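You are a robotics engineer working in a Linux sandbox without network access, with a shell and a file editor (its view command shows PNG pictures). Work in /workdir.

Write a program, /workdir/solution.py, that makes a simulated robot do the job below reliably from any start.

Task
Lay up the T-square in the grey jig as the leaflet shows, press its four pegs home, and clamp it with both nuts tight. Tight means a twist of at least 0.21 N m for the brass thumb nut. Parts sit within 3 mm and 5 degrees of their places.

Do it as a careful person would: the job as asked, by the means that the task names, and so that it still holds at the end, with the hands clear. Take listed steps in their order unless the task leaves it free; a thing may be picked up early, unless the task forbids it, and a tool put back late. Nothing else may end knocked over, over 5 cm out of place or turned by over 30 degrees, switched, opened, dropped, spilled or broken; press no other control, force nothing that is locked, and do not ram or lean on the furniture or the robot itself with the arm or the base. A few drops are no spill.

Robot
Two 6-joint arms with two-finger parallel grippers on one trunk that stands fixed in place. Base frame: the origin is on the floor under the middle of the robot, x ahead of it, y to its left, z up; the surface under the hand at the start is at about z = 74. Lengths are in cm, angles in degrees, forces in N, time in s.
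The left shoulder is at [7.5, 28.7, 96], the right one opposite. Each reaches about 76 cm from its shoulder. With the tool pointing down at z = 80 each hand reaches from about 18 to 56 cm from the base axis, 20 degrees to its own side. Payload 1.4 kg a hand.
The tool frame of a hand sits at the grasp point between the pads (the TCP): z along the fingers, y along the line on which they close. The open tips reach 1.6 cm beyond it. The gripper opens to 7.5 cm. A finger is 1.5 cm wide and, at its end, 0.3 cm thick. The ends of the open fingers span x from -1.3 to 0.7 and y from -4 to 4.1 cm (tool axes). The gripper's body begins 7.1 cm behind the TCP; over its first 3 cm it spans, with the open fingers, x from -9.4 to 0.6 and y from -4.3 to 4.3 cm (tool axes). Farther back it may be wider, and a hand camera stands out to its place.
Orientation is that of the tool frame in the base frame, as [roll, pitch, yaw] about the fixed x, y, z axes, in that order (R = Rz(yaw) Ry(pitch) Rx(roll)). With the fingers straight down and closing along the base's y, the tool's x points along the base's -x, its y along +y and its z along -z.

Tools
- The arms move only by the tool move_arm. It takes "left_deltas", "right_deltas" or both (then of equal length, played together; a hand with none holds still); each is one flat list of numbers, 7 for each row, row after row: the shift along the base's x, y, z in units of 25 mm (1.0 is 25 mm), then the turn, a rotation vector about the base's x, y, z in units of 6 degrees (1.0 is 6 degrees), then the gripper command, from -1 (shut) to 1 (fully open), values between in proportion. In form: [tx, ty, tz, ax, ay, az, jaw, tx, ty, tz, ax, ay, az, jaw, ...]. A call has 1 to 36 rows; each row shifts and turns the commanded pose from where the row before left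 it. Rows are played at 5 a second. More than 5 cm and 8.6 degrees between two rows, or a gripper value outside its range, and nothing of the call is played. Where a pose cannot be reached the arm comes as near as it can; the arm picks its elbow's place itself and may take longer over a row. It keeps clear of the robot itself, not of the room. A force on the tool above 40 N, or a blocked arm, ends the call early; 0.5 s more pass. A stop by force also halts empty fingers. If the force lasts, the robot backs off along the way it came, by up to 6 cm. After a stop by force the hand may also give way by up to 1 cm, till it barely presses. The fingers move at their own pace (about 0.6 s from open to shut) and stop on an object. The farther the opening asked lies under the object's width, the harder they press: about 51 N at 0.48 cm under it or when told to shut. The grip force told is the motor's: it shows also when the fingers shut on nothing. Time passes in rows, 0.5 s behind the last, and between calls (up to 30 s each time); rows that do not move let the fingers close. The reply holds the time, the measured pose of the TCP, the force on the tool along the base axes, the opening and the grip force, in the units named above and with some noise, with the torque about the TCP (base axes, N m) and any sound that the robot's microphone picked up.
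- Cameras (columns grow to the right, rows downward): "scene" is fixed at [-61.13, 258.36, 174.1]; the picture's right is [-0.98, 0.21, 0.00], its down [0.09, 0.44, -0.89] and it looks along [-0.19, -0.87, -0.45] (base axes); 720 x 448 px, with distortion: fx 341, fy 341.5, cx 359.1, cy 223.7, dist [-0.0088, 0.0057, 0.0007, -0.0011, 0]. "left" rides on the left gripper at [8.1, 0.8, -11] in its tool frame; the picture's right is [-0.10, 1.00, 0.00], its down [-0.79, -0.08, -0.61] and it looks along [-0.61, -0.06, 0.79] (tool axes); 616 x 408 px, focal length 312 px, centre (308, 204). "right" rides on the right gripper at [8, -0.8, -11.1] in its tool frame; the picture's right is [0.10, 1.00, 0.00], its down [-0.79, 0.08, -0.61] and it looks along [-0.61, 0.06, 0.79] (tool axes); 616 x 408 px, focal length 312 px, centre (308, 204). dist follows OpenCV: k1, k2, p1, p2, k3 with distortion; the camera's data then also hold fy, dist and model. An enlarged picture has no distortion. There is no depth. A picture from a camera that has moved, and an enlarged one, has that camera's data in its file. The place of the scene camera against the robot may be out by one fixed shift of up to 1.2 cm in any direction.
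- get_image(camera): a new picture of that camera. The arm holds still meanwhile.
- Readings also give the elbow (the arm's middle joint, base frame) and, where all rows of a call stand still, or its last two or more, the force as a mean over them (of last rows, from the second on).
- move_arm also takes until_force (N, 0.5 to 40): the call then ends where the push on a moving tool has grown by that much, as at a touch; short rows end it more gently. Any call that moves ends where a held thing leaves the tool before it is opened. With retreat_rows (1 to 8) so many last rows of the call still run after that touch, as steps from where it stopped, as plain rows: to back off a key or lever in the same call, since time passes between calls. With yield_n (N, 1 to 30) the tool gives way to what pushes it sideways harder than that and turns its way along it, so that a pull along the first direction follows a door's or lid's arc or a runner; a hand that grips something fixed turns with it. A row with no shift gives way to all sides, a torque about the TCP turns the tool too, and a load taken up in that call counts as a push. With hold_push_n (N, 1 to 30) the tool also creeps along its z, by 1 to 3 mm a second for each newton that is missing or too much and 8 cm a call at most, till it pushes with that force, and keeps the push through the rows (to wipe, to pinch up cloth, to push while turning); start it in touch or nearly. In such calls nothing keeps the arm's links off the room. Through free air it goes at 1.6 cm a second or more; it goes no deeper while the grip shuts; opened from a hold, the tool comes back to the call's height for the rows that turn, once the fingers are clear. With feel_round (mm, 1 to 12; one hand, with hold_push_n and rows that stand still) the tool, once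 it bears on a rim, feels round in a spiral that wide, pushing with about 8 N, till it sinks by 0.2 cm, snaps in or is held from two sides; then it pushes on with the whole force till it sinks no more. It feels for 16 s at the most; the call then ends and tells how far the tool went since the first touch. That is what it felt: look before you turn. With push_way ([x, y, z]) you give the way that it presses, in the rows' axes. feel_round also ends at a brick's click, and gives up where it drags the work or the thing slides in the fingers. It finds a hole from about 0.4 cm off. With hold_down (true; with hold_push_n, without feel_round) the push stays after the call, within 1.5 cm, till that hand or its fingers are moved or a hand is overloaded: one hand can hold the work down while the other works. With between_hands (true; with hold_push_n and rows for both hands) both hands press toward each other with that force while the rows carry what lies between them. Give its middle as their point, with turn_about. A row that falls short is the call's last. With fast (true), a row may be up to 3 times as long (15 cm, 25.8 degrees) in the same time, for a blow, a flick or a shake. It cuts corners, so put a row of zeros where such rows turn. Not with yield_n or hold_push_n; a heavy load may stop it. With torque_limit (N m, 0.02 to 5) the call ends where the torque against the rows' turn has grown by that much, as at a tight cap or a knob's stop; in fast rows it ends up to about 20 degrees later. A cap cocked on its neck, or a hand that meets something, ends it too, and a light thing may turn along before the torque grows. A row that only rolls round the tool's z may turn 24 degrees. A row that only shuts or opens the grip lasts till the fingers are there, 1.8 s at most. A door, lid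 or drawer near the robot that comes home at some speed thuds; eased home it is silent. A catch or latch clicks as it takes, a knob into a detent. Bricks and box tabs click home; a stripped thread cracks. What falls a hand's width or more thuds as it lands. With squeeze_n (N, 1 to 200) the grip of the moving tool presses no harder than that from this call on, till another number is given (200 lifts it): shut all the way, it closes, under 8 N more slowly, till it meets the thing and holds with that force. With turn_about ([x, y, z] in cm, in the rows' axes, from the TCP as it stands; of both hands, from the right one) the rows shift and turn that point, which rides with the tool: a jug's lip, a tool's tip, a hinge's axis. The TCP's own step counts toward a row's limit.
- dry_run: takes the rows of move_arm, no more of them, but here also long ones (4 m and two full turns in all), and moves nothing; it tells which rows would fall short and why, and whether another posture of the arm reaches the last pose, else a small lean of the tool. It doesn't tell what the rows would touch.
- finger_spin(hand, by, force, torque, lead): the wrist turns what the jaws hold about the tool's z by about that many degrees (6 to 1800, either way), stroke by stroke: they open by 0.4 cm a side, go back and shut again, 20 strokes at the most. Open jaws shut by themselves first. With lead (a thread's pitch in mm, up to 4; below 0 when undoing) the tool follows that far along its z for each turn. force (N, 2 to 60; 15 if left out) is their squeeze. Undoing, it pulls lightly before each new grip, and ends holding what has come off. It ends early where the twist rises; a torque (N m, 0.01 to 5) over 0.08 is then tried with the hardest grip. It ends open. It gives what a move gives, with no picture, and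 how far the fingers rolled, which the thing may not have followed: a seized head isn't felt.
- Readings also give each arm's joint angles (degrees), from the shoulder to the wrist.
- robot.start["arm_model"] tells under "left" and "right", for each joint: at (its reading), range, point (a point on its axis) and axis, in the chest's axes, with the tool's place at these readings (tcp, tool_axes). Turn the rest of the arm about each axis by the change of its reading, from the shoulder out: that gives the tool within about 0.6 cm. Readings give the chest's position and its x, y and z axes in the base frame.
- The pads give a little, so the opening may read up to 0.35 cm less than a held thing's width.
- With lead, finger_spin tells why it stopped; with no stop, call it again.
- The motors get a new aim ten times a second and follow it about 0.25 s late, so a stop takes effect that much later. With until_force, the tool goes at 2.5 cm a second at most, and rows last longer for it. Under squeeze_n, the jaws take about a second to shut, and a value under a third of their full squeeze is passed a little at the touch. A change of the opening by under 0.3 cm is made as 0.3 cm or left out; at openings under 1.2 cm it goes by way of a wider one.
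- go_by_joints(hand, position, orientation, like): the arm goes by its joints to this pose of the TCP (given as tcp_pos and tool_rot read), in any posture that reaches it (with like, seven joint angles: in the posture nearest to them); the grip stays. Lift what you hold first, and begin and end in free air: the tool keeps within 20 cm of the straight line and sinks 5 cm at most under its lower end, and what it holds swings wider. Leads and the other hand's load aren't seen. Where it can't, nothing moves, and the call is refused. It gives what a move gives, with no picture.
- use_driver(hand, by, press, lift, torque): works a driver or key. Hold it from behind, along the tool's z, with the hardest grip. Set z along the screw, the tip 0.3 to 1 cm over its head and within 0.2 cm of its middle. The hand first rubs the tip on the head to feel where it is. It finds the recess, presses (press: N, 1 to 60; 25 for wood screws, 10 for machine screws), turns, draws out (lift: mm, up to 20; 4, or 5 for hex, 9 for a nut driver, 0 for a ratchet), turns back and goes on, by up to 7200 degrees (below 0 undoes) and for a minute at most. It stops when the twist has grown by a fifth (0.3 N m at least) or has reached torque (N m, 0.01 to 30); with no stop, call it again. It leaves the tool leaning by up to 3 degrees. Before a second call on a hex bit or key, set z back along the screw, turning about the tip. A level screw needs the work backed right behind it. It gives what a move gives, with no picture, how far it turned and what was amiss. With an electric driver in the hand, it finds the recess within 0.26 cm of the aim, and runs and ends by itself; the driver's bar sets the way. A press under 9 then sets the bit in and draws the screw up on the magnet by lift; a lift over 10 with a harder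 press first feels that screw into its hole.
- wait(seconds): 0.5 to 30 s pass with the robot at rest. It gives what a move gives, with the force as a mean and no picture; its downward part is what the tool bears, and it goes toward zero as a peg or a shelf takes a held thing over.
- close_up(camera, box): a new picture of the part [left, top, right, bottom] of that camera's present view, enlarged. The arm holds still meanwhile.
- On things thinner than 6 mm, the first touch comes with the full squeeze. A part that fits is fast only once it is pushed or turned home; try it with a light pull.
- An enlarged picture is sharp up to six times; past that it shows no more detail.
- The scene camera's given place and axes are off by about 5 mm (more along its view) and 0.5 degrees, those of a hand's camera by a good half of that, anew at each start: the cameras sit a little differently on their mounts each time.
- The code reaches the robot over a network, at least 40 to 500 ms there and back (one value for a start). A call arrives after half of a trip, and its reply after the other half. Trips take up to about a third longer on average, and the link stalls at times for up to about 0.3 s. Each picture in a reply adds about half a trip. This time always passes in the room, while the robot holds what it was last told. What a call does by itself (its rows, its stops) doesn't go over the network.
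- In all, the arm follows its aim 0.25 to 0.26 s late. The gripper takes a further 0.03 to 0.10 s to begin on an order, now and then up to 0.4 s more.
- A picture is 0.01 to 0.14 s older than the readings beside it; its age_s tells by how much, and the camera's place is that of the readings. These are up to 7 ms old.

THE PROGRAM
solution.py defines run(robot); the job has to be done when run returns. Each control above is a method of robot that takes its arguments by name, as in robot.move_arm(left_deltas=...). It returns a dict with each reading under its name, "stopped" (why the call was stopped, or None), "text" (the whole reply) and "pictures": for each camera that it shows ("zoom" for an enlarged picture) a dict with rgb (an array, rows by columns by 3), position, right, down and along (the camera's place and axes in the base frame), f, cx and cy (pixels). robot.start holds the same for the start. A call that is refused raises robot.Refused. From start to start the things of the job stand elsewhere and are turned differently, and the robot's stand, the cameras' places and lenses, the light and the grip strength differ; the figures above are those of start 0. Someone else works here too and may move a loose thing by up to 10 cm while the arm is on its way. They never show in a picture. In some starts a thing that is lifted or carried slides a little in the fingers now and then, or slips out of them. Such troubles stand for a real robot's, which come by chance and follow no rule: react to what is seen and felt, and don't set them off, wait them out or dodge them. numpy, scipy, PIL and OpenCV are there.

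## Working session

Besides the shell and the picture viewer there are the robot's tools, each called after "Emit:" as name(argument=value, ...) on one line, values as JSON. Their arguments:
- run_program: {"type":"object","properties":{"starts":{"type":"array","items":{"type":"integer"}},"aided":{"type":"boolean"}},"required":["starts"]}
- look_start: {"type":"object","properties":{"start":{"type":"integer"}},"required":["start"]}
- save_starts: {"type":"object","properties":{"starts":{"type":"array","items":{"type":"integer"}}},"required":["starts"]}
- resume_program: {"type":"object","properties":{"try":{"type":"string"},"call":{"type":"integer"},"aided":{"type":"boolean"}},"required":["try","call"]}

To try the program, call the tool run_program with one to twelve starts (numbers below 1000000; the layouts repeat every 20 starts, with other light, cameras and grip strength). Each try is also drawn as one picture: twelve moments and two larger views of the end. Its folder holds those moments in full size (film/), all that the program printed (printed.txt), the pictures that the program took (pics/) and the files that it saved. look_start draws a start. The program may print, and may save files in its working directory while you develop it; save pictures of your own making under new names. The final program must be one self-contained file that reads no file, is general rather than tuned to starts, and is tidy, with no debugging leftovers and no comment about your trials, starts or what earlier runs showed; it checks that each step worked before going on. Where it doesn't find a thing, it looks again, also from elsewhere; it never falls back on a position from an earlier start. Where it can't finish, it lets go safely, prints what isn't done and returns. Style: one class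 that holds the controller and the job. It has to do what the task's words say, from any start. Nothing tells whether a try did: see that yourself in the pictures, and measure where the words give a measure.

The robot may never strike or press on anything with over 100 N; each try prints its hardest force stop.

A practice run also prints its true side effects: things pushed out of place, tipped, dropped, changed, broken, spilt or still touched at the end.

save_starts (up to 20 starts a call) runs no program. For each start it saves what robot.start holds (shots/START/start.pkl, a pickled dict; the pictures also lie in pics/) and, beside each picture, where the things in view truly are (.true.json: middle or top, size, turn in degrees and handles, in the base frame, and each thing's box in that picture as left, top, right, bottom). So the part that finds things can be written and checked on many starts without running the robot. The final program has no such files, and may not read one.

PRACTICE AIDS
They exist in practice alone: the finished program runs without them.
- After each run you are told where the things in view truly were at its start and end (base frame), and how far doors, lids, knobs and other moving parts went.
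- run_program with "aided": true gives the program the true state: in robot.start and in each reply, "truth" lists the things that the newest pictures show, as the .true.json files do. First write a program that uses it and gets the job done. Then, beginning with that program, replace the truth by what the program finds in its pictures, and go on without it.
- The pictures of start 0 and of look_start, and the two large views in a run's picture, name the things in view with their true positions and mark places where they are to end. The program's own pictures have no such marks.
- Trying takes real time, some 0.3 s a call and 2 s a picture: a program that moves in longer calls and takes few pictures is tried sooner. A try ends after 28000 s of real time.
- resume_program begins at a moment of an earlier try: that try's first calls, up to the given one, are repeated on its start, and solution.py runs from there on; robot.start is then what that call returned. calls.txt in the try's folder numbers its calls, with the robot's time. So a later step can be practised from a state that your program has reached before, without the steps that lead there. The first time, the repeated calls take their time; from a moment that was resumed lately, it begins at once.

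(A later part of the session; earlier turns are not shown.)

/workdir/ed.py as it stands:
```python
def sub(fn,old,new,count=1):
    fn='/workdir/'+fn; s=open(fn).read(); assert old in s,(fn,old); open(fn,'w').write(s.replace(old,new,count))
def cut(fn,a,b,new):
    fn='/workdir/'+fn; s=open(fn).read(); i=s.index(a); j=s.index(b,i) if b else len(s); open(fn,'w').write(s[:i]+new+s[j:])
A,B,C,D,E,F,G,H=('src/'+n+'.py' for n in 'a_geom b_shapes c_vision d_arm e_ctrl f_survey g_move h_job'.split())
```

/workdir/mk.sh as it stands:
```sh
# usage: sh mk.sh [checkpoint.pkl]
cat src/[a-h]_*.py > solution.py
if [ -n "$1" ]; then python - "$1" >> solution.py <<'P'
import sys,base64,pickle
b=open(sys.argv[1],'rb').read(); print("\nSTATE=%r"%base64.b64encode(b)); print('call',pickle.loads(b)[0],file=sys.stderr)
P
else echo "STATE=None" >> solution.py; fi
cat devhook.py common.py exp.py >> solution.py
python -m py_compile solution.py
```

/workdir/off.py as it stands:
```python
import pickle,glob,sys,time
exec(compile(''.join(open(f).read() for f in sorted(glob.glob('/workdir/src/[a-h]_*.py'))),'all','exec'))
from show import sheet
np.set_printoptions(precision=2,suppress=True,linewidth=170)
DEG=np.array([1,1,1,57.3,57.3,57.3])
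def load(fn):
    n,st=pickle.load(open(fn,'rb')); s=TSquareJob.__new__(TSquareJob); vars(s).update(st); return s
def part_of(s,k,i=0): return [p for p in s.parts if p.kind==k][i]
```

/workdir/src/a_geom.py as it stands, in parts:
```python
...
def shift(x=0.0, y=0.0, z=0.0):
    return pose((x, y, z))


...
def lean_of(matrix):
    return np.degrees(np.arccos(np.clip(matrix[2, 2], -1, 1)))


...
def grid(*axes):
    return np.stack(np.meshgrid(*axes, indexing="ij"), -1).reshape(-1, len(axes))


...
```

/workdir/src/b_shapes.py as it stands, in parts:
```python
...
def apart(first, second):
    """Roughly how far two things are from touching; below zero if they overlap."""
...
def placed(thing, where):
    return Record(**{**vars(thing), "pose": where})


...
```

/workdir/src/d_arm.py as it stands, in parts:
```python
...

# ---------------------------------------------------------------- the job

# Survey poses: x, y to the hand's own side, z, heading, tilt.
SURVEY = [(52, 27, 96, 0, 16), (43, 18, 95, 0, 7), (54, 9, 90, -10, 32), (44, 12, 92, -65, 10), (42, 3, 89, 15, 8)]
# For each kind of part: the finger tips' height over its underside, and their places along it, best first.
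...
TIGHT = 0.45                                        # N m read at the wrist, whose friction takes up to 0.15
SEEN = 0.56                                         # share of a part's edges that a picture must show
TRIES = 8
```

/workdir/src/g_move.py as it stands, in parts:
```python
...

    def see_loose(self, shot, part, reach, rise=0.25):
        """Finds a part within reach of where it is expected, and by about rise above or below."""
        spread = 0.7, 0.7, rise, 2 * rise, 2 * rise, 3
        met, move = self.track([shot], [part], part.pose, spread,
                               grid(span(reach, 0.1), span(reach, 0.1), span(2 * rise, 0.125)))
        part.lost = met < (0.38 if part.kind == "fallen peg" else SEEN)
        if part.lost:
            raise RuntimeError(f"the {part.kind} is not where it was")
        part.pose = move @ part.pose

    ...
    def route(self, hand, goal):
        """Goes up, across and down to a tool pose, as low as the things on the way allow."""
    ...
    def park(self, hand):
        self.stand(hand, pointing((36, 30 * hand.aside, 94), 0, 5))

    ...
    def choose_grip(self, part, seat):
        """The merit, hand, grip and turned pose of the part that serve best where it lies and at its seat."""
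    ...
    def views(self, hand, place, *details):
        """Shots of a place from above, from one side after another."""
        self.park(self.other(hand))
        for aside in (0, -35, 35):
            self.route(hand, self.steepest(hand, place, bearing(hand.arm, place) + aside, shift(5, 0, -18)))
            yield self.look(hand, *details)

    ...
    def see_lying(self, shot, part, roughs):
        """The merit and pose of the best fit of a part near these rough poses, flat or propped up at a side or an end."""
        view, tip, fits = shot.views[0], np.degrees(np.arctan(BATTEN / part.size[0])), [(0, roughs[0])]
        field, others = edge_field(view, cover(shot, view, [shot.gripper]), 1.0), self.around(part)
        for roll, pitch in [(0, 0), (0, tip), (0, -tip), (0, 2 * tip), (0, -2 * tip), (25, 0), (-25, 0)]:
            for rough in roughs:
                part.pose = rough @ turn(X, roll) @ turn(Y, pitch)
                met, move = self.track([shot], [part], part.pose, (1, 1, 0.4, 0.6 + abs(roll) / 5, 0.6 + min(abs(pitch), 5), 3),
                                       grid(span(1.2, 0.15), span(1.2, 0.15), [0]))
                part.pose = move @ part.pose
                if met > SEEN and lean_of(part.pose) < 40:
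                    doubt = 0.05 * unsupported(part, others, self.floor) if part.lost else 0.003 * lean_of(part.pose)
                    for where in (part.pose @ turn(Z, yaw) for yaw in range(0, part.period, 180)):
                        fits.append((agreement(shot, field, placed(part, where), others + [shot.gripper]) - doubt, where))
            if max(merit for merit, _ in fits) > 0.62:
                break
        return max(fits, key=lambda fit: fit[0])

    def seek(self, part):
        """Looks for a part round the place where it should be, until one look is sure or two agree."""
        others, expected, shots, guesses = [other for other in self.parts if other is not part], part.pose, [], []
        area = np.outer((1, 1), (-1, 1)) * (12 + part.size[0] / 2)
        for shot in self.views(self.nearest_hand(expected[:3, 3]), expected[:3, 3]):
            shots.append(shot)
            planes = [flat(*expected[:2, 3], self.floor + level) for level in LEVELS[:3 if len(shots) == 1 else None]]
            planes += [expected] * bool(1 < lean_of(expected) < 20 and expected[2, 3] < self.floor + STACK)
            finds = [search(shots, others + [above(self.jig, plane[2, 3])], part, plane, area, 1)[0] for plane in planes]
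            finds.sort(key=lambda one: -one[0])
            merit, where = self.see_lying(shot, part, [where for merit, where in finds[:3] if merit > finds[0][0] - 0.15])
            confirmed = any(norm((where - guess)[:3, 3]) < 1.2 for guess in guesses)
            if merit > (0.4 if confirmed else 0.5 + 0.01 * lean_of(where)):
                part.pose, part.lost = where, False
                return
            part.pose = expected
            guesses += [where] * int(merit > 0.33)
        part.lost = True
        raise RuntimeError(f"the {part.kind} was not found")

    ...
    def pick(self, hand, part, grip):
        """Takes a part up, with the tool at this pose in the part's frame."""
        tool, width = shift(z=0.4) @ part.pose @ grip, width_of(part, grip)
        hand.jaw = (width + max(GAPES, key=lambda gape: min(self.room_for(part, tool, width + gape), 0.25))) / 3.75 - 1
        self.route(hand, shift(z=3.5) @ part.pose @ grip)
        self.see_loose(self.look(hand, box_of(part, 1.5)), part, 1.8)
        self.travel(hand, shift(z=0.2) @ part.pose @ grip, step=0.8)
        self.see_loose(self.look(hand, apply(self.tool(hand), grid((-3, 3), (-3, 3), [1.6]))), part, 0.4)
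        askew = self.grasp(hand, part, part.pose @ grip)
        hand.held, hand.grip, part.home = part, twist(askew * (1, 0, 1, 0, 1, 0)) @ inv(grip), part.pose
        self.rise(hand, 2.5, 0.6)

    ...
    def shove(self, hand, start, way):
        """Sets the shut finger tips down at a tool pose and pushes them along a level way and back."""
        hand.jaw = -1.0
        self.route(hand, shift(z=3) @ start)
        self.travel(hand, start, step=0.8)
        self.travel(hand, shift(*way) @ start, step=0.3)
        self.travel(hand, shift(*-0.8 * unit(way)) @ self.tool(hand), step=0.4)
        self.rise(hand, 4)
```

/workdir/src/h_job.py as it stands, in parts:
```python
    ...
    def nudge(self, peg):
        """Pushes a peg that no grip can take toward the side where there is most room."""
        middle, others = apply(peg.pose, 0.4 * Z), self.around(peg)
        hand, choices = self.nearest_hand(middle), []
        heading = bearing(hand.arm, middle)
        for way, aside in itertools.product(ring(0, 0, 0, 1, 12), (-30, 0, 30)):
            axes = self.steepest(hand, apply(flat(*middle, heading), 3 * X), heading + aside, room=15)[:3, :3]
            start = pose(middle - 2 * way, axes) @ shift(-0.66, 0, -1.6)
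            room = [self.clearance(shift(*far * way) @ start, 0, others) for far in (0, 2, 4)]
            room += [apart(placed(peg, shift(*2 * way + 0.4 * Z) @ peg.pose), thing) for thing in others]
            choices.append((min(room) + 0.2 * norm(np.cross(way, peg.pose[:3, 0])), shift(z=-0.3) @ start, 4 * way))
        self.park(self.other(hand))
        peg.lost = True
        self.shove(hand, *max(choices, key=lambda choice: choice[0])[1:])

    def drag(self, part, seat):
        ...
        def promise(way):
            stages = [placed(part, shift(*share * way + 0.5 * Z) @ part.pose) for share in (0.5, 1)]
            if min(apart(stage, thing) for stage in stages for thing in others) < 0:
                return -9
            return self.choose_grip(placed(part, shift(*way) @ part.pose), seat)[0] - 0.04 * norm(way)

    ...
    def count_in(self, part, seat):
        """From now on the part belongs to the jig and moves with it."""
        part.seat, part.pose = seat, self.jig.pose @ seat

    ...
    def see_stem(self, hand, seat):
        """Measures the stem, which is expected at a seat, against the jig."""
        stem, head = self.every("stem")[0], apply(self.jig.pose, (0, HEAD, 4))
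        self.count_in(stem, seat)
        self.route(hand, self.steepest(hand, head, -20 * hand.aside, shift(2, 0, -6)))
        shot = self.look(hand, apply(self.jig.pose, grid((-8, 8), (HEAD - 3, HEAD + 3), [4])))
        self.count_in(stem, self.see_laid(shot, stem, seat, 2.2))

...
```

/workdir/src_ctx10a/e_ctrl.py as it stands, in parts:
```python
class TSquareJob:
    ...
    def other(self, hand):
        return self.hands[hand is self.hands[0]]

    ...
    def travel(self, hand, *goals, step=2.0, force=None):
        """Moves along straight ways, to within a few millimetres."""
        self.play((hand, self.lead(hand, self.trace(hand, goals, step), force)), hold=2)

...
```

```bash
cd /workdir && cat vs.py && cat logs.py && cat drop.py && cat exp_full.py && cat t48.py && tail -40 runs/061_start140/log.txt | cut -c1-200
```

```text
# python vs.py RUN n1,n2[:view] cols scale [raw]
from off import *
_sh={}
def shp(k):
    if k not in _sh: _sh[k]=jig_shape() if k=='jig' else rest_shape(make_part('peg')) if k=='socket' else rest_shape(make_part(k[12:])) if k.startswith('rest') else make_part(k).shape
    return _sh[k]
def loadsee(run,n):
    d=run if '_' in run else glob.glob(f'runs/{int(run):03d}_*')[0][5:]
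    r=pickle.load(open(f'runs/{d}/see_{n:04d}.pkl','rb'))
    views=[]
    for b,f,c in r['views']:
        rgb=cv2.imdecode(b,1); v=make_view(dict(rgb=rgb,f=f,cx=c[0],cy=c[1])); v.rgb=rgb; views.append(v)
    shot=Record(camera=r['camera'],views=views,gripper=Record(shape=gripper_shape(round(r['width'],2)),pose=r['tool'],blur=.2))
    return r,shot
def overlay(shot,v,things,others,scale=1):
    im=cv2.resize((255*(v.rgb[:,:,::-1]/255.)**.75).astype('uint8'),None,fx=scale,fy=scale,interpolation=cv2.INTER_CUBIC)
    cols=((0,255,0),(255,0,255),(0,255,255),(255,255,0),(0,0,255))
    for i,t in enumerate(things):
        P,_=outline(t,shot.camera[:3,3],others); P=apply(inv(shot.camera),P)
        for a,b in pixels(v,P[P[:,2]>1]):
            if abs(a)+abs(b)<3000: cv2.circle(im,(int(((a+.5)*scale-.5)*16),int(((b+.5)*scale-.5)*16)),14,cols[i%5],-1,cv2.LINE_AA,4)
    return cv2.rotate(im,cv2.ROTATE_180)
if __name__=='__main__':
    ims=[];sc=float(sys.argv[4])
    for a in sys.argv[2].split(','):
        n,_,vi=a.partition(':'); r,shot=loadsee(sys.argv[1],int(n))
        scene=[Record(kind=k,shape=shp(k),pose=p) for k,p in r['fits'][-1]['scene']]; th=[]
        for f in r['fits']:
            for i in f['things']:
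                scene[i].pose=r['camera']@inv(f.get('camera',r['camera']))@(np.eye(4) if f['move'] is None else f['move'])@f['scene'][i][1]; th.append(scene[i])
        scene+=[Record(shape=gripper_shape(round(w,2)),pose=p) for w,p in f.get('grippers',[])]
        for k in ([int(c) for c in vi] if vi else range(len(shot.views))):
            im=overlay(shot,shot.views[k],th if len(sys.argv)<6 else [],scene+[shot.gripper],sc); cv2.putText(im,f'{n}:{k}',(5,20),0,.6,(0,255,0),2); ims.append(im)
    sheet(ims,int(sys.argv[3]),'v/a.png',1)
import resource, traceback
_at=TSquareJob.attempt
def _attempt(s,name,step,*a):
    s.index=getattr(s,'index',0)
    checkpoint(s,f'{s.index:02d}'); log('## STEP',s.index,name,'cpu',round(time.process_time()),'real',time.strftime('%H:%M:%S'),'rss',resource.getrusage(0).ru_maxrss//1024)
    def logged(*a):
        try: return step(*a)
        except Exception as e:
            log('!! MISHAP',s.robot.n,repr(e),[f.name for f in traceback.extract_tb(e.__traceback__)][1:]); raise
    r=_at(s,name,logged,*a); s.index+=1
    if s.index>STOP: raise SystemExit
    return r
TSquareJob.attempt=_attempt
_sw=TSquareJob.swing
def _swing(s,hand,nut,first,angles,**k):
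    r=_sw(s,hand,nut,first,angles,**k)
    if hand.jaw<-.9: log('   sw',s.robot.n,round(nut.turned),round(angles[-1],1),round(wrap(yaw_of(nut.pose@first@inv(s.tool(hand)))-90)+90,1),hand.width,apply(inv(nut.pose)@s.tool(hand)@inv(turn(Z,-angles[-1])@first),[0,0,0]),hand.force,hand.torque[2])
    return r
TSquareJob.swing=_swing
_sh=TSquareJob.see_height
def _seeh(s,shot,p):
    r=_sh(s,shot,p); log('  height',p.kind,round(r,2),round(p.seat[2,3],2),s.heard); return r
TSquareJob.see_height=_seeh
_ci=TSquareJob.count_in
def _count(s,p,seat):
    log('  IN',p.kind,seat[:3,3],round(yaw_of(seat),2),apply(seat,[12,0,0]) if p.kind=='stem' else ''); _ci(s,p,seat)
TSquareJob.count_in=_count
_sk=TSquareJob.seek
def _seek(s,p):
    was=p.pose; _sk(s,p); log('  seek',p.kind,was[:3,3],round(yaw_of(was),1),'->',p.pose[:3,3],round(yaw_of(p.pose),1),round(lean_of(p.pose),1))
TSquareJob.seek=_seek
_sj=TSquareJob.slide_jig
def _slide(s,goal):
    _sj(s,goal); log('  jig',s.jig.pose[:3,3],round(yaw_of(s.jig.pose),1),'goal',goal[:3,3],round(yaw_of(goal),1))
TSquareJob.slide_jig=_slide
verbose('drive','rake')
_sl=TSquareJob.see_lying
def _lying(s,shot,p,roughs):
    global log
    keep=log; log=lambda *a:None
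    try: r=_sl(s,shot,p,roughs)
    finally: log=keep
    log('   lying',shot.n,p.kind,round(float(r[0]),2),r[1][:3,3],round(yaw_of(r[1]),1),untwist(inv(levelled(r[1]))@r[1])[3:5]*57.3); return r
TSquareJob.see_lying=_lying
_rk=TSquareJob.rake
def _rake(s,stem):
    pl=s.play
    def play(*p,**k):
        pl(*p,**k); h=p[0][0]
        if s.tool(h)[2,3]<81: log('    play',s.robot.n,apply(s.tool(h),[.66,0,1.6]),h.angles,h.force)
    s.play=play
    try: _rk(s,stem)
    finally: del s.play
TSquareJob.rake=_rake
DROPS={'peg':.25,'dark cheek':.4,'red cheek':.3,'stem':.35,'filler':.25,'bar':.4,'nut':.2}
RND=np.random.default_rng()
_lu=TSquareJob.line_up
def _lineup(s,hand,entry,*a,**k):
    part=hand.held; key=(getattr(s,'index',0),part.kind); s.dropped=getattr(s,'dropped',{})
    first=key not in s.dropped; s.dropped[key]=1
    if first and RND.random()<DROPS.get(part.kind,0):
        frac=RND.uniform(.2,.55 if part.kind=="dark cheek" else .97)
        def play(plan,**k):
            h,aims=plan; n=max(2,int(len(aims)*frac)); rows=[]; wide=(h.width+1.6)/3.75-1
            for j,aim in enumerate(aims[:n]+[aims[n-1]]*3):
                h.aim=aim
                for g in between(h.sent,forward(h.arm,aim)[0],4.8,8.4):
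                    way,h.sent=gap(g,h.sent),g; rows+=[*way[:3]/2.5,*np.degrees(way[3:])/6,-1 if j<n-1 else wide]
            for i in range(0,len(rows),252): s.read(s.robot.move_arm(**{h.side+'_deltas':rows[i:i+252]}))
            del s.play; s.set_jaw(0,h); log('DROP',part.kind,round(frac,2),part.pose[:3,3]); raise RuntimeError('dropped on purpose')
        s.play=play
    return _lu(s,hand,entry,*a,**k)
TSquareJob.line_up=_lineup
import resource, traceback
_at=TSquareJob.attempt
def _attempt(s,name,step,*a):
    s.index=getattr(s,'index',0)
    checkpoint(s,f'{s.index:02d}'); log('## STEP',s.index,name,'cpu',round(time.process_time()),'real',time.strftime('%H:%M:%S'),'rss',resource.getrusage(0).ru_maxrss//1024)
    def logged(*a):
        try: return step(*a)
        except Exception as e:
            log('!! MISHAP',s.robot.n,repr(e),[f.name for f in traceback.extract_tb(e.__traceback__)][1:]); raise
    r=_at(s,name,logged,*a); s.index+=1
    if s.index>STOP: raise SystemExit
    return r
TSquareJob.attempt=_attempt
_sw=TSquareJob.swing
def _swing(s,hand,nut,first,angles,**k):
    r=_sw(s,hand,nut,first,angles,**k)
    if hand.jaw<-.9: log('   sw',s.robot.n,round(nut.turned),round(angles[-1],1),round(wrap(yaw_of(nut.pose@first@inv(s.tool(hand)))-90)+90,1),hand.width,apply(inv(nut.pose)@s.tool(hand)@inv(turn(Z,-angles[-1])@first),[0,0,0]),hand.force,hand.torque[2])
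    return r
TSquareJob.swing=_swing
_sh=TSquareJob.see_height
def _seeh(s,shot,p):
    r=_sh(s,shot,p); log('  height',p.kind,round(r,2),round(p.seat[2,3],2),s.heard); return r
TSquareJob.see_height=_seeh
_ci=TSquareJob.count_in
def _count(s,p,seat):
    log('  IN',p.kind,seat[:3,3],round(yaw_of(seat),2),apply(seat,[12,0,0]) if p.kind=='stem' else ''); _ci(s,p,seat)
TSquareJob.count_in=_count
_sk=TSquareJob.seek
def _seek(s,p):
    was=p.pose; _sk(s,p); log('  seek',p.kind,was[:3,3],round(yaw_of(was),1),'->',p.pose[:3,3],round(yaw_of(p.pose),1),round(lean_of(p.pose),1))
TSquareJob.seek=_seek
_sj=TSquareJob.slide_jig
def _slide(s,goal):
    _sj(s,goal); log('  jig',s.jig.pose[:3,3],round(yaw_of(s.jig.pose),1),'goal',goal[:3,3],round(yaw_of(goal),1))
TSquareJob.slide_jig=_slide
verbose('drive','rake')
_sl=TSquareJob.see_lying
def _lying(s,shot,p,roughs):
    global log
    keep=log; log=lambda *a:None
    try: r=_sl(s,shot,p,roughs)
    finally: log=keep
    log('   lying',shot.n,p.kind,round(float(r[0]),2),r[1][:3,3],round(yaw_of(r[1]),1),untwist(inv(levelled(r[1]))@r[1])[3:5]*57.3); return r
TSquareJob.see_lying=_lying
_rk=TSquareJob.rake
def _rake(s,stem):
    pl=s.play
    def play(*p,**k):
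        pl(*p,**k); h=p[0][0]
        if s.tool(h)[2,3]<81: log('    play',s.robot.n,apply(s.tool(h),[.66,0,1.6]),h.angles,h.force)
    s.play=play
    try: _rk(s,stem)
    finally: del s.play
TSquareJob.rake=_rake
STOP=99
def run(robot):
    s=begin(robot)
    if STATE is not None:
        s.find_mount=lambda h:None; st=TSquareJob.steps(s)[s.index:]; TSquareJob.steps=lambda s:st; TSquareJob.find_mount=lambda s,h:None; del s.find_mount
    try: s.run()
    except SystemExit: pass
    log('## END',s.robot.n,s.reply['t'],time.process_time())
from t45 import *
SE={'dark cheek':shift(0,HEAD,BED),'red cheek':shift(0,HEAD,4.05),'bar':shift(0,HEAD,STACK),'stem':shift(y=-2)@STEM_SEAT,'filler':shift(4.75,HEAD,3.55),'nut':shift(-STUD,HEAD,NUT_START)}
ims=[]
for d in sorted(sum([glob.glob('runs/'+a) for a in sys.argv[1].split(',')],[])):
    L=open(d+'/log.txt').read()
    for g,res in groups(d):
        before=L[:L.index(f'lying {g[0][0]} ')]
        drop=[l for l in before.split('\n') if l.startswith(('DROP','  seek','!! MISHAP'))]
        if not(drop and 'on purpose' in drop[-1]): continue
        s,part,shots=setup(d,g)
        m=re.search(r'\[(.*?)\]',drop[-2]); part.pose=flat(*map(float,m[1].split())); part.lost=True
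        print(d[5:],part.kind,[x[2] for x in g],res[-40:]); t=time.time()
        try: s.seek(part); ok='ok'
        except RuntimeError as e: ok='LOST'; part.pose=s.fit
        m,h,grip,w=s.choose_grip(part,SE[part.kind])
        tool=shift(z=.4)@w@grip; part.pose=w
        print('   =>',ok,round(time.time()-t),'s grip',round(m,2),h.side,apply(grip,[.66,0,1.6]),round(180-lean_of(grip)),[round(float(s.room_for(part,tool,width_of(part,grip)+x)),2) for x in GAPES])
        if m<.1 and ok=='ok':
            s.park=lambda h:0; s.route=lambda h,g:0; s.press=lambda *a:0; s.travel=lambda *a,**k:0; s.relax=s.park; s.rise=s.route
            t=time.time(); p0=part.pose; s.drag(part,SE[part.kind]); print('    drag',(part.pose-p0)[:3,3],round(s.choose_grip(part,SE[part.kind])[0],2),round(time.time()-t),'s')
   lying 353 filler 0.39 [60.54 -5.01 75.11] 169.8 [-0.   -0.02]
   search filler [(0.74, [60.9, -5.2, 75.1], 171)]
   search filler [(0.43, [57.6, -7.8, 76.0], 136)]
   search filler [(0.34, [72.8, 2.6, 76.9], 116)]
   search filler [(0.66, [61.2, -4.8, 74.2], 166)]
   search filler [(0.49, [47.4, -8.5, 78.0], 121)]
   search filler [(0.38, [73.5, -14.4, 79.3], 90)]
   lying 356 filler 0.56 [60.66 -5.33 75.25] 169.9 [-0.15 -0.05]
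  seek filler [60.64 -5.23 75.15] -10.9 -> [60.66 -5.33 75.25] 169.9 0.2
  grip filler 0.65 right [-0.9   0.    0.04] 34 at [60.66 -5.33 75.25] -10
   see [360] r filler 0.71/7 [-0.2   0.47  0.03  0.05 -0.01 -0.34]
   see [363] r filler 0.43/7 [-0.11  0.   -0.14  0.   -0.04 -0.11]
!! MISHAP 363 RuntimeError('the filler is not where it was') ['lay_filler', 'lay', 'fetch', 'g', 'pick', 'see_loose']
  IN stem [-0.2  -0.57  3.55] 90.94 [-0.39 11.42  3.55]
   see [370] r jig 0.73/7 [-0.   -0.03 -0.04 -0.01  0.07 -0.  ]
   see [370] r stem 0.81/7 [ 0.01 -0.   -0.   -0.    0.   -0.  ]
  IN stem [-0.2  -0.57  3.55] 90.93 [-0.39 11.43  3.55]
   search filler [(0.7, [60.9, -5.3, 75.1], 171)]
   search filler [(0.69, [60.1, -5.6, 76.0], 171)]
   search filler [(0.65, [59.2, -5.9, 76.9], 171)]
   lying 373 filler 0.43 [60.75 -5.21 75.1 ] 170.7 [-0.1  -0.03]
   search filler [(0.67, [60.7, -5.1, 75.1], 171)]
   search filler [(0.41, [68.5, -15.5, 76.0], 85)]
   search filler [(0.53, [75.1, -17.0, 76.9], 90)]
   search filler [(0.66, [61.6, -5.0, 74.2], 166)]
   search filler [(0.51, [73.5, -17.0, 78.0], 90)]
   search filler [(0.51, [71.7, -17.0, 79.3], 90)]
   lying 376 filler 0.44 [60.54 -5.03 75.11] 169.8 [-0.   -0.02]
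  seek filler [60.55 -4.84 75.28] -10.5 -> [60.54 -5.03 75.11] 169.8 0.0
  grip filler 0.64 right [-0.9   0.    0.04] 34 at [60.54 -5.03 75.11] -10
   see [380] r filler 0.67/7 [ 0.15 -0.19  0.04  0.07  0.06 -0.4 ]
   see [383] r filler 0.47/7 [-0.04  0.04 -0.06  0.03 -0.06 -0.59]
!! MISHAP 383 RuntimeError('the filler is not where it was') ['lay_filler', 'lay', 'fetch', 'g', 'pick', 'see_loose']
== checkpoint 06 call 383 t 666.5
## STEP 6 put down what the hands hold cpu 186 real 22:49:39 rss 328
== checkpoint 07 call 388 t 675.6
## STEP 7 slide the jig back cpu 186 real 22:49:50 rss 328
== checkpoint 08 call 388 t 675.6
## STEP 8 take the hands away cpu 186 real 22:49:50 rss 328
## END 390 677.4 185.993037634
```

```bash
cd /workdir && python vs.py 061_start140 360,363,356 3 1 && cp v/a.png v/b.png && python vs.py 061_start135 165:0,168:0,171:0 3 1; grep -n "lying\|MISHAP\|DROP" runs/061_start135/log.txt | cut -c1-150 | head -30
```

```text
33:!! MISHAP 78 RuntimeError('the dark cheek stands on the edge of its place') ['lay', 'insert']
54:   lying 112 stem 0.55 [71.78 -3.29 76.04] 93.6 [ 0.47 -1.19]
66:   lying 121 stem 0.55 [71.92 -3.01 76.05] 74.2 [-13.57   0.13]
74:   lying 124 stem 0.55 [72.04 -2.98 75.99] 73.7 [-17.54   0.47]
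86:   lying 133 stem 0.49 [69.47 -2.33 75.38] 55.7 [ 0.18 -0.25]
94:   lying 136 stem 0.58 [69.66 -2.4  75.21] 56.4 [ 0.07 -0.76]
103:DROP stem 0.29 [70.77 -2.2  85.01]
104:!! MISHAP 159 RuntimeError('dropped on purpose') ['lay_stem', 'lay', 'insert', '_lineup', 'g', 'line_up', 'route', 'play']
108:   lying 165 stem 0.0 [75.23 16.28 75.1 ] -109.3 [0. 0.]
115:   lying 168 stem 0.26 [72.2  -1.38 74.03] 59.1 [1.64 0.14]
122:   lying 171 stem 0.35 [70.56 -0.77 75.12] 59.7 [17.45 -0.45]
123:!! MISHAP 171 RuntimeError('the stem was not found') ['lay_stem', '_seek', 'seek']
127:   lying 176 stem 0.38 [69.75 -1.9  75.89] 60.0 [19.23 -0.4 ]
134:   lying 179 stem 0.28 [77.17 -4.89 74.83] -91.9 [-16.64  -0.67]
141:   lying 182 stem 0.36 [70.68 -0.65 75.06] 60.4 [19.07 -0.33]
142:!! MISHAP 182 RuntimeError('the stem was not found') ['lay_stem', '_seek', 'seek']
146:   lying 187 stem 0.0 [75.23 16.13 75.1 ] -109.3 [0. 0.]
153:   lying 190 stem 0.42 [70.71 -1.74 75.01] 60.2 [16.65 -0.41]
160:   lying 193 stem 0.36 [70.35 -1.18 75.37] 59.6 [16.29 -0.17]
161:!! MISHAP 193 RuntimeError('the stem was not found') ['lay_stem', '_seek', 'seek']
165:   lying 198 stem 0.39 [69.83 -1.83 75.92] 60.0 [19.12 -0.44]
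172:   lying 201 stem 0.27 [70.57 -1.49 75.05] 59.6 [25.18 -0.06]
179:   lying 204 stem 0.35 [70.63 -0.86 75.15] 60.4 [18.93 -0.64]
180:!! MISHAP 204 RuntimeError('the stem was not found') ['lay_stem', '_seek', 'seek']
184:   lying 209 stem 0.0 [75.38 16.13 75.1 ] -109.3 [0. 0.]
191:   lying 212 stem 0.29 [70.67 -1.52 75.04] 59.5 [25.11 -0.03]
198:   lying 215 stem 0.36 [70.55 -0.79 75.14] 59.8 [17.06 -0.43]
199:!! MISHAP 215 RuntimeError('the stem was not found') ['lay_stem', '_seek', 'seek']
203:   lying 220 stem 0.39 [71.05 -0.99 74.88] 59.9 [16.15 -0.24]
210:   lying 223 stem 0.27 [72.2  -1.3  74.18] 59.0 [1.71 0.05]
```

View /workdir/v/b.png

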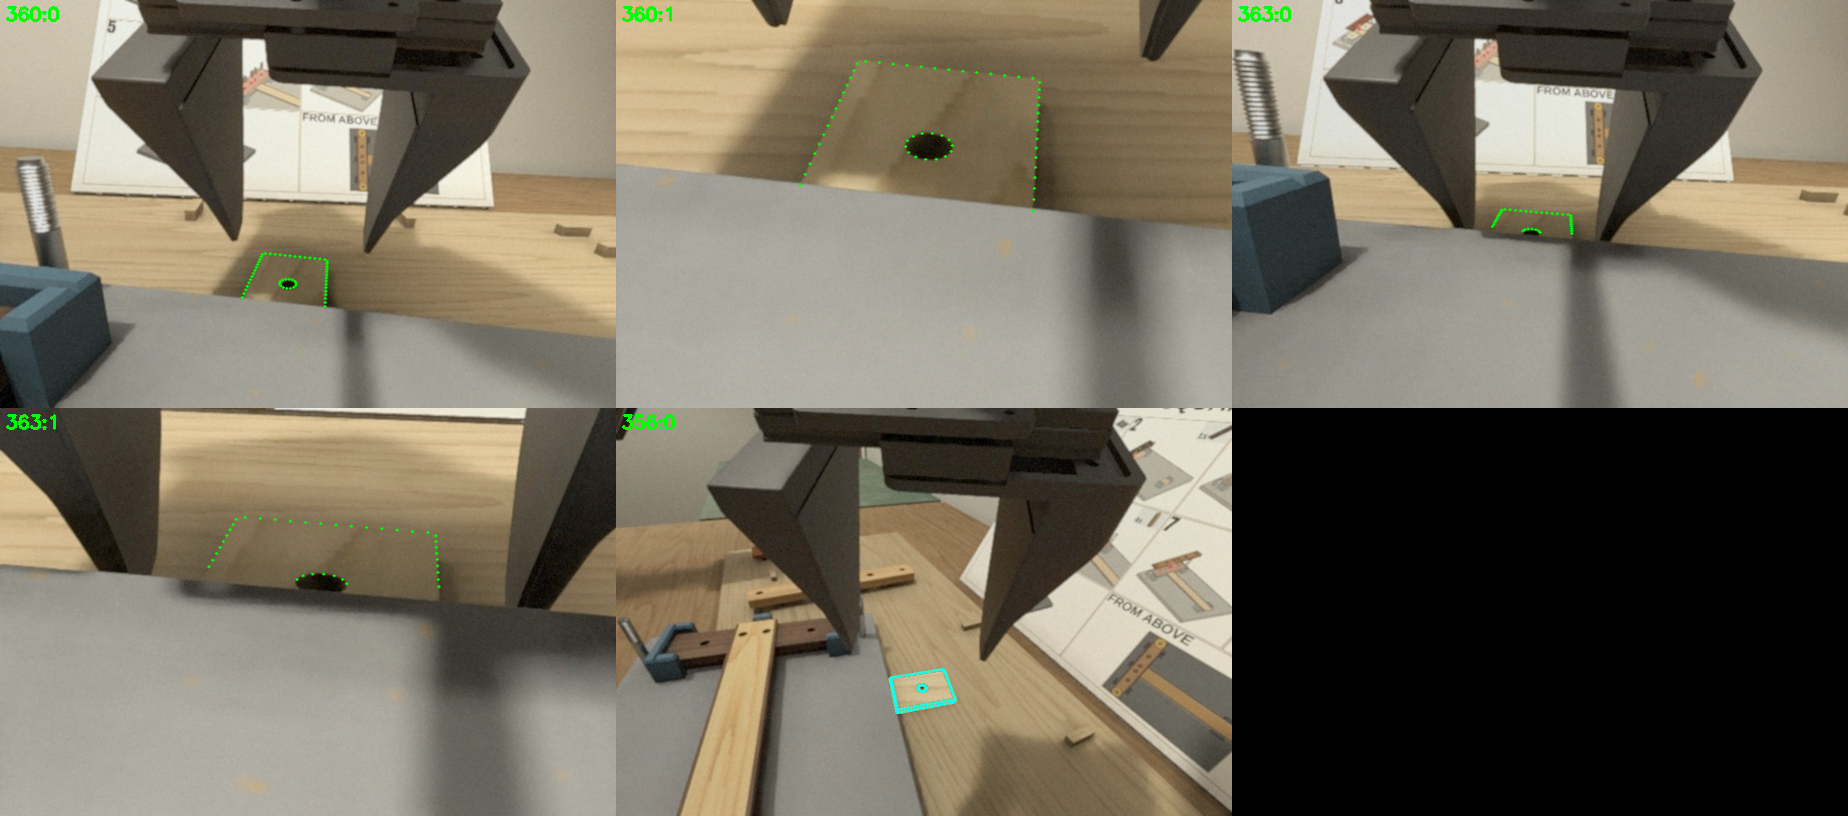

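View /workdir/v/a.png

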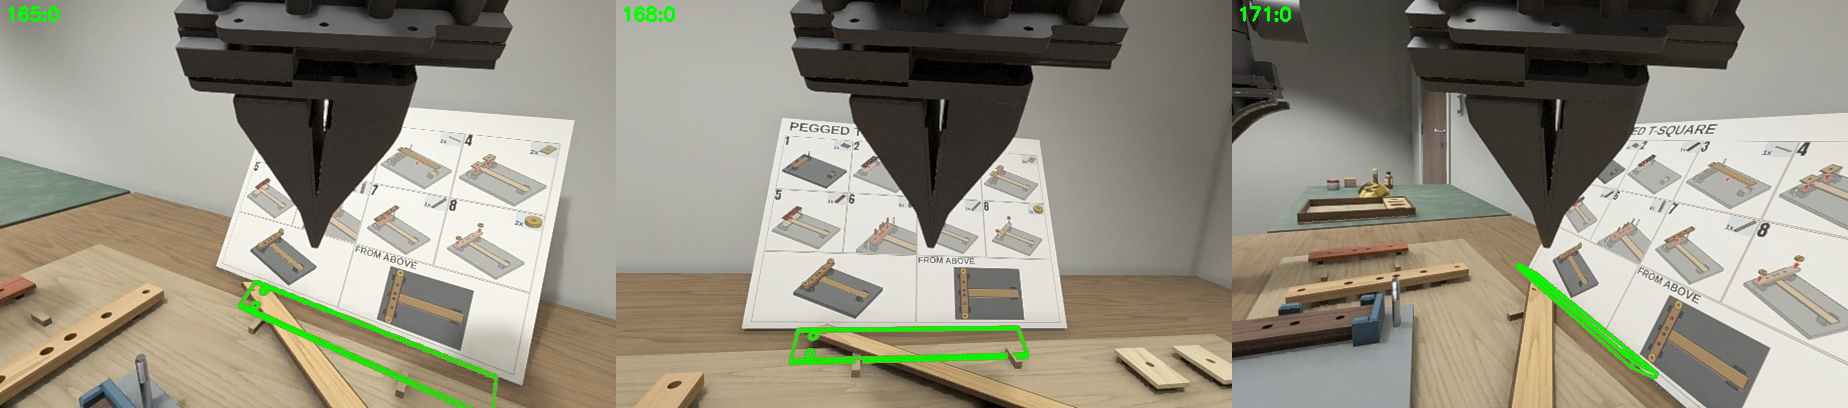

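```bash
cd /workdir && cp -r src src_ctx11a && python - <<'E'
from ed import *
sub(G,'''    def see_loose(self, shot, part, reach, rise=0.25):''','''    def see_loose(self, shot, part, reach, rise=0.25, enough=SEEN):''')
sub(G,'''        part.lost = met < (0.38 if part.kind == "fallen peg" else SEEN)''','''        part.lost = met < (GLIMPSED if part.kind == "fallen peg" else enough)''')
sub(G,'''grid((-3, 3), (-3, 3), [1.6]))), part, 0.4)''','''grid((-3, 3), (-3, 3), [1.6]))), part, 0.4, enough=GLIMPSED)''')
sub(D,'''SEEN = 0.56                                         # share of a part's edges that a picture must show
''','''SEEN, GLIMPSED = 0.56, 0.38                         # share of a part's edges that a clear and a poor look must show
''')
sub(D,'''


# ---------------------------------------------------------------- the job''','''

# ---------------------------------------------------------------- the job''')
sub(G,'''        hand.jaw = -1.0
        self.route(hand, shift(z=3) @ start)
        self.travel(hand, start, step=0.8)''','''        hand.jaw = -1.0
        self.park(self.other(hand))
        self.route(hand, shift(z=3) @ start)
        self.travel(hand, start, step=0.8)''')
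sub(H,'''        self.park(self.other(hand))
        peg.lost = True
''','''        peg.lost = True
''')
sub(H,'''        self.count_in(stem, seat)
        self.route(hand,''','''        self.count_in(stem, seat)
        self.park(self.other(hand))
        self.route(hand,''')
sub(G,'''                if met > SEEN and lean_of(part.pose) < 40:''','''                taken = any(norm((other.pose - part.pose)[:3, 3]) < 2 for other in others if other.kind == part.kind)
                if met > SEEN and lean_of(part.pose) < 40 and not taken:''')
sub(G,'''            if merit > (0.4 if confirmed else''','''            if merit > (0.4 - 0.015 * self.retries if confirmed else''')
sub(G,'''int(merit > 0.33)''','''int(merit > 0.3)''')
sub(H,'''            if min(apart(stage, thing) for stage in stages for thing in others) < 0:
                return -9
            return self.choose_grip(placed(part, shift(*way) @ part.pose), seat)[0] - 0.04 * norm(way)''','''            overlap = -min(apart(stage, thing) for stage in stages for thing in others)
            if overlap > 0.4:
                return -9 - overlap
            return self.choose_grip(placed(part, shift(*way) @ part.pose), seat)[0] - 0.04 * norm(way) - max(overlap, 0)''')
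E
grep -n "see_loose" common.py devhook.py; cat common.py | head -80; grep -n "MISHAP\|DROP\|seek \|drag\|lying" runs/061_start138/log.txt | cut -c1-170 | head -50
```

```text
common.py:11:        s.see_loose(shot,p,0.8,3); p.seat=inv(s.jig.pose)@p.pose; log('  IN JIG',p.kind,untwist(p.seat)*DEG,apply(p.seat,[14,0,0]) if p.kind=='stem' else '')
_pl2=TSquareJob.play
def pl(s,*p,**k):
    _pl2(s,*p,**k); h=p[0][0]; log('    play',s.robot.n,apply(inv(s.jig.pose)@s.tool(h),[.66,0,1.6]),h.force,h.torque,h.width)
def loud(on=True): TSquareJob.play=pl if on else _pl2
def err(s,part,seat): return untwist(inv(s.jig.pose@seat)@part.pose)*DEG
def check(s,R,*parts):
    head=apply(s.jig.pose,[0,HEAD,4])
    s.route(R,s.steepest(R,head,-20*R.aside,shift(2,0,-6)))
    shot=s.look(R,apply(s.jig.pose,grid((-8,8),(HEAD-3,HEAD+3),[4]))); s.see_jig(shot)
    for p in parts:
        s.see_loose(shot,p,0.8,3); p.seat=inv(s.jig.pose)@p.pose; log('  IN JIG',p.kind,untwist(p.seat)*DEG,apply(p.seat,[14,0,0]) if p.kind=='stem' else '')
def kinds(s,k): return [p for p in s.parts if p.kind==k]
_ssp=search_stray_peg
def search_stray_peg(shots,screens,places):
    r=_ssp(shots,screens,places); log('   stray',shots[-1].n,round(float(r[0]),2),r[1],r[2],r[3])
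    pickle.dump(dict(shots=[dict(camera=x.camera,tool=x.gripper.pose,width=x.hand.width,views=[(cv2.imencode('.jpg',v.rgb,[1,97])[1],v.focal,v.centre) for v in x.views]) for x in shots],screens=[(t.kind,t.pose) for t in screens],places=places,r=r),open(f'stray_{shots[-1].n}.pkl','wb'))
    return r
verbose('nudge','stand_up','put_back')
23:DROP dark cheek 0.36 [54.81 21.91 84.17]
24:!! MISHAP 60 RuntimeError('dropped on purpose') ['lay', 'insert', '_lineup', 'g', 'line_up', 'route', 'play']
28:   lying 66 dark cheek 0.5 [55.78 25.54 75.69] 15.7 [-0.27  0.3 ]
35:   lying 69 dark cheek 0.57 [55.7  25.45 75.4 ] 15.7 [0.01 0.11]
36:  seek dark cheek [54.83 21.92 84.22] 0.1 -> [55.7  25.45 75.4 ] 15.7 0.1
68:   lying 138 stem 0.55 [70.79 -5.8  75.95] 90.8 [ 0.6  -0.33]
69:  seek stem [70.35 -5.85 75.8 ] 91.1 -> [70.79 -5.8  75.95] 90.8 0.7
80:   lying 147 stem 0.59 [68.43 -4.5  75.23] 59.5 [ 0.44 -2.47]
81:  seek stem [66.83 -4.87 75.66] 62.8 -> [68.43 -4.5  75.23] 59.5 2.5
89:DROP stem 0.64 [56.82 -6.85 84.11]
90:!! MISHAP 167 RuntimeError('dropped on purpose') ['lay_stem', 'lay', 'insert', '_lineup', 'g', 'line_up', 'route', 'play']
94:   lying 173 stem 0.52 [60.3  -6.31 75.47] 73.5 [15.55  0.34]
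101:   lying 176 stem 0.45 [60.15 -6.52 75.97] 74.0 [15.9   0.28]
102:  seek stem [56.79 -6.81 84.08] 72.8 -> [60.15 -6.52 75.97] 74.0 15.9
119:  drag calls 176-182 28s
124:   lying 185 stem 0.0 [ 43.42 -12.37  76.9 ] 1.0 [0. 0.]
132:   lying 188 stem 0.24 [77.12  2.36 74.73] 88.6 [16.89  1.59]
140:   lying 191 stem 0.0 [77.77  2.63 75.1 ] -84.8 [0. 0.]
141:!! MISHAP 191 RuntimeError('the stem was not found') ['lay_stem', 'lay', 'fetch', 'make_ready', '_seek', 'seek']
146:   lying 196 stem 0.0 [ 43.42 -12.52  76.9 ] 1.0 [0. 0.]
154:   lying 199 stem 0.23 [77.04  2.35 74.76] 88.4 [16.54  1.61]
162:   lying 202 stem 0.0 [77.77  2.63 75.1 ] -84.8 [0. 0.]
163:!! MISHAP 202 RuntimeError('the stem was not found') ['lay_stem', '_seek', 'seek']
168:   lying 207 stem 0.0 [ 43.57 -12.52  76.9 ] 1.0 [0. 0.]
176:   lying 210 stem 0.21 [75.93  1.74 75.56] 88.3 [15.86  1.71]
184:   lying 213 stem 0.0 [77.77  2.63 75.1 ] -84.8 [0. 0.]
185:!! MISHAP 213 RuntimeError('the stem was not found') ['lay_stem', '_seek', 'seek']
190:   lying 218 stem 0.0 [ 43.42 -12.52  76.9 ] 1.0 [0. 0.]
198:   lying 221 stem 0.23 [77.08  2.36 74.73] 88.6 [16.55  1.59]
206:   lying 224 stem 0.0 [77.62  2.63 75.1 ] -84.8 [0. 0.]
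207:!! MISHAP 224 RuntimeError('the stem was not found') ['lay_stem', '_seek', 'seek']
212:   lying 229 stem 0.0 [ 43.42 -12.52  76.9 ] 1.0 [0. 0.]
220:   lying 232 stem 0.23 [77.13  2.27 74.71] 88.5 [16.51  1.62]
228:   lying 235 stem 0.0 [77.77  2.63 75.1 ] -84.8 [0. 0.]
229:!! MISHAP 235 RuntimeError('the stem was not found') ['lay_stem', '_seek', 'seek']
234:   lying 240 stem 0.0 [ 43.42 -12.52  76.9 ] 1.0 [0. 0.]
242:   lying 243 stem 0.23 [76.98  2.38 74.75] 88.3 [16.24  1.67]
250:   lying 246 stem 0.0 [77.77  2.63 75.1 ] -84.8 [0. 0.]
251:!! MISHAP 246 RuntimeError('the stem was not found') ['lay_stem', '_seek', 'seek']
256:   lying 251 stem 0.0 [ 43.42 -12.52  76.9 ] 1.0 [0. 0.]
264:   lying 254 stem 0.23 [77.09  2.43 74.75] 88.5 [16.71  1.61]
272:   lying 257 stem 0.0 [77.77  2.63 75.1 ] -84.8 [0. 0.]
273:!! MISHAP 257 RuntimeError('the stem was not found') ['lay_stem', '_seek', 'seek']
```

```bash
cd /workdir && python vs.py 061_start138 173:0,176:0,185:0,188:0,191:0 3 1; sed -n 100,124p runs/061_start138/log.txt | cut -c1-170; grep -n "def \|_see_loose\|see_loose" devhook.py
```

```text
   search stem [(0.43, [79.8, 2.4, 79.3], -82)]
   lying 176 stem 0.45 [60.15 -6.52 75.97] 74.0 [15.9   0.28]
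  seek stem [56.79 -6.81 84.08] 72.8 -> [60.15 -6.52 75.97] 74.0 15.9
  grip stem -0.09 right [-13.     0.     0.05] 38 at [60.15 -6.52 75.97] 74
  grip stem -0.09 right [-13.     0.     0.05] 38 at [60.15 -6.52 75.97] 74
  grip stem -0.34 right [-13.     0.     0.05] 38 at [60.49 -5.36 75.97] 74
  grip stem -0.13 right [-13.     0.     0.05] 38 at [59.82 -7.67 75.97] 74
  grip stem -0.41 right [-13.     0.     0.05] 38 at [60.74 -7.56 75.97] 74
  grip stem -0.53 right [-13.     0.     0.05] 38 at [61.31 -6.85 75.97] 74
  grip stem -0.5 right [-13.     0.     0.05] 38 at [61.2  -5.93 75.97] 74
  grip stem -0.43 right [-13.     0.     0.05] 38 at [60.98 -3.63 75.97] 74
  grip stem -0.07 right [-13.     0.     0.05] 34 at [59.33 -9.4  75.97] 74
  grip stem -0.64 right [-13.     0.     0.05] 38 at [61.61 -9.14 75.97] 74
  grip stem -0.91 right [-13.     0.     0.05] 38 at [63.04 -7.34 75.97] 74
  grip stem -0.83 right [-13.     0.     0.05] 38 at [62.78 -5.06 75.97] 74
  grip stem -0.63 right [-13.     0.     0.05] 38 at [61.81 -0.75 75.97] 74
  grip stem -1.03 right [-13.     0.     0.05] 38 at [ 63.06 -11.76  75.97] 74
  grip stem -1.78 right [-13.     0.     0.05] 38 at [65.92 -8.17 75.97] 74
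  grip stem -1.36 right [-13.     0.     0.05] 38 at [65.4  -3.61 75.97] 74
  drag calls 176-182 28s
   search stem [(0.46, [78.1, 2.8, 75.1], -85)]
   search stem [(0.46, [76.7, 2.5, 76.0], -85)]
   search stem [(0.48, [43.4, -12.4, 76.9], 1)]
   search stem [(0.36, [45.5, 13.4, 81.5], 25)]
   lying 185 stem 0.0 [ 43.42 -12.37  76.9 ] 1.0 [0. 0.]
6:    def __init__(s,robot,n=0): s.r=robot; s.start=robot.start; s.n=n; s.Refused=robot.Refused
7:    def __getattr__(s,name):
8:        def f(**k):
20:def log(*a): print(*a,file=_LOG,flush=True)
22:def make_view(p):
26:def align(*a,**k):
30:def _track(s,shots,things,pivot,spread,shifts):
44:def _look(s,*a):
47:def checkpoint(s,name):
50:def begin(robot):
59:def verbose(*names):
61:        def mk(name,f):
62:            def g(s,*a,**k):
68:def _off(s,p,seat,marks):
72:def _cgr(s,p,seat):
77:def search(shots,screens,thing,plane,area,count):
80:def search_pegs(*a):
```

View /workdir/v/a.png

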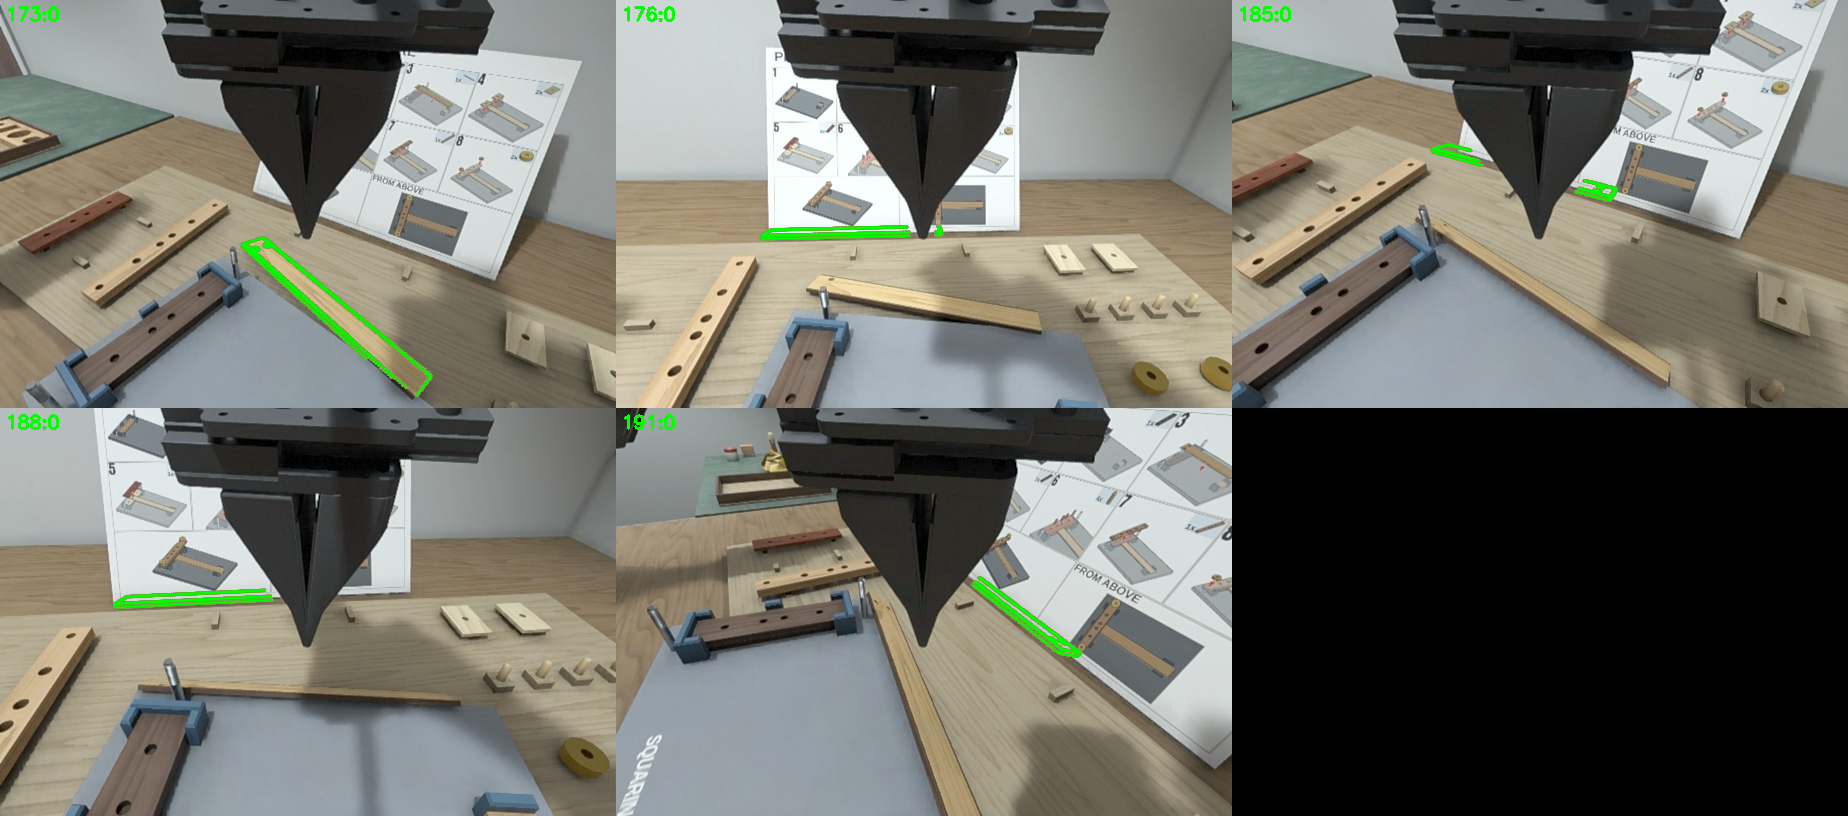

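```bash
cd /workdir && cp exp_full.py exp.py && sh mk.sh && df -h . | tail -1
```

```text
/dev/vda        252G  8.2G   73G  11% /
```

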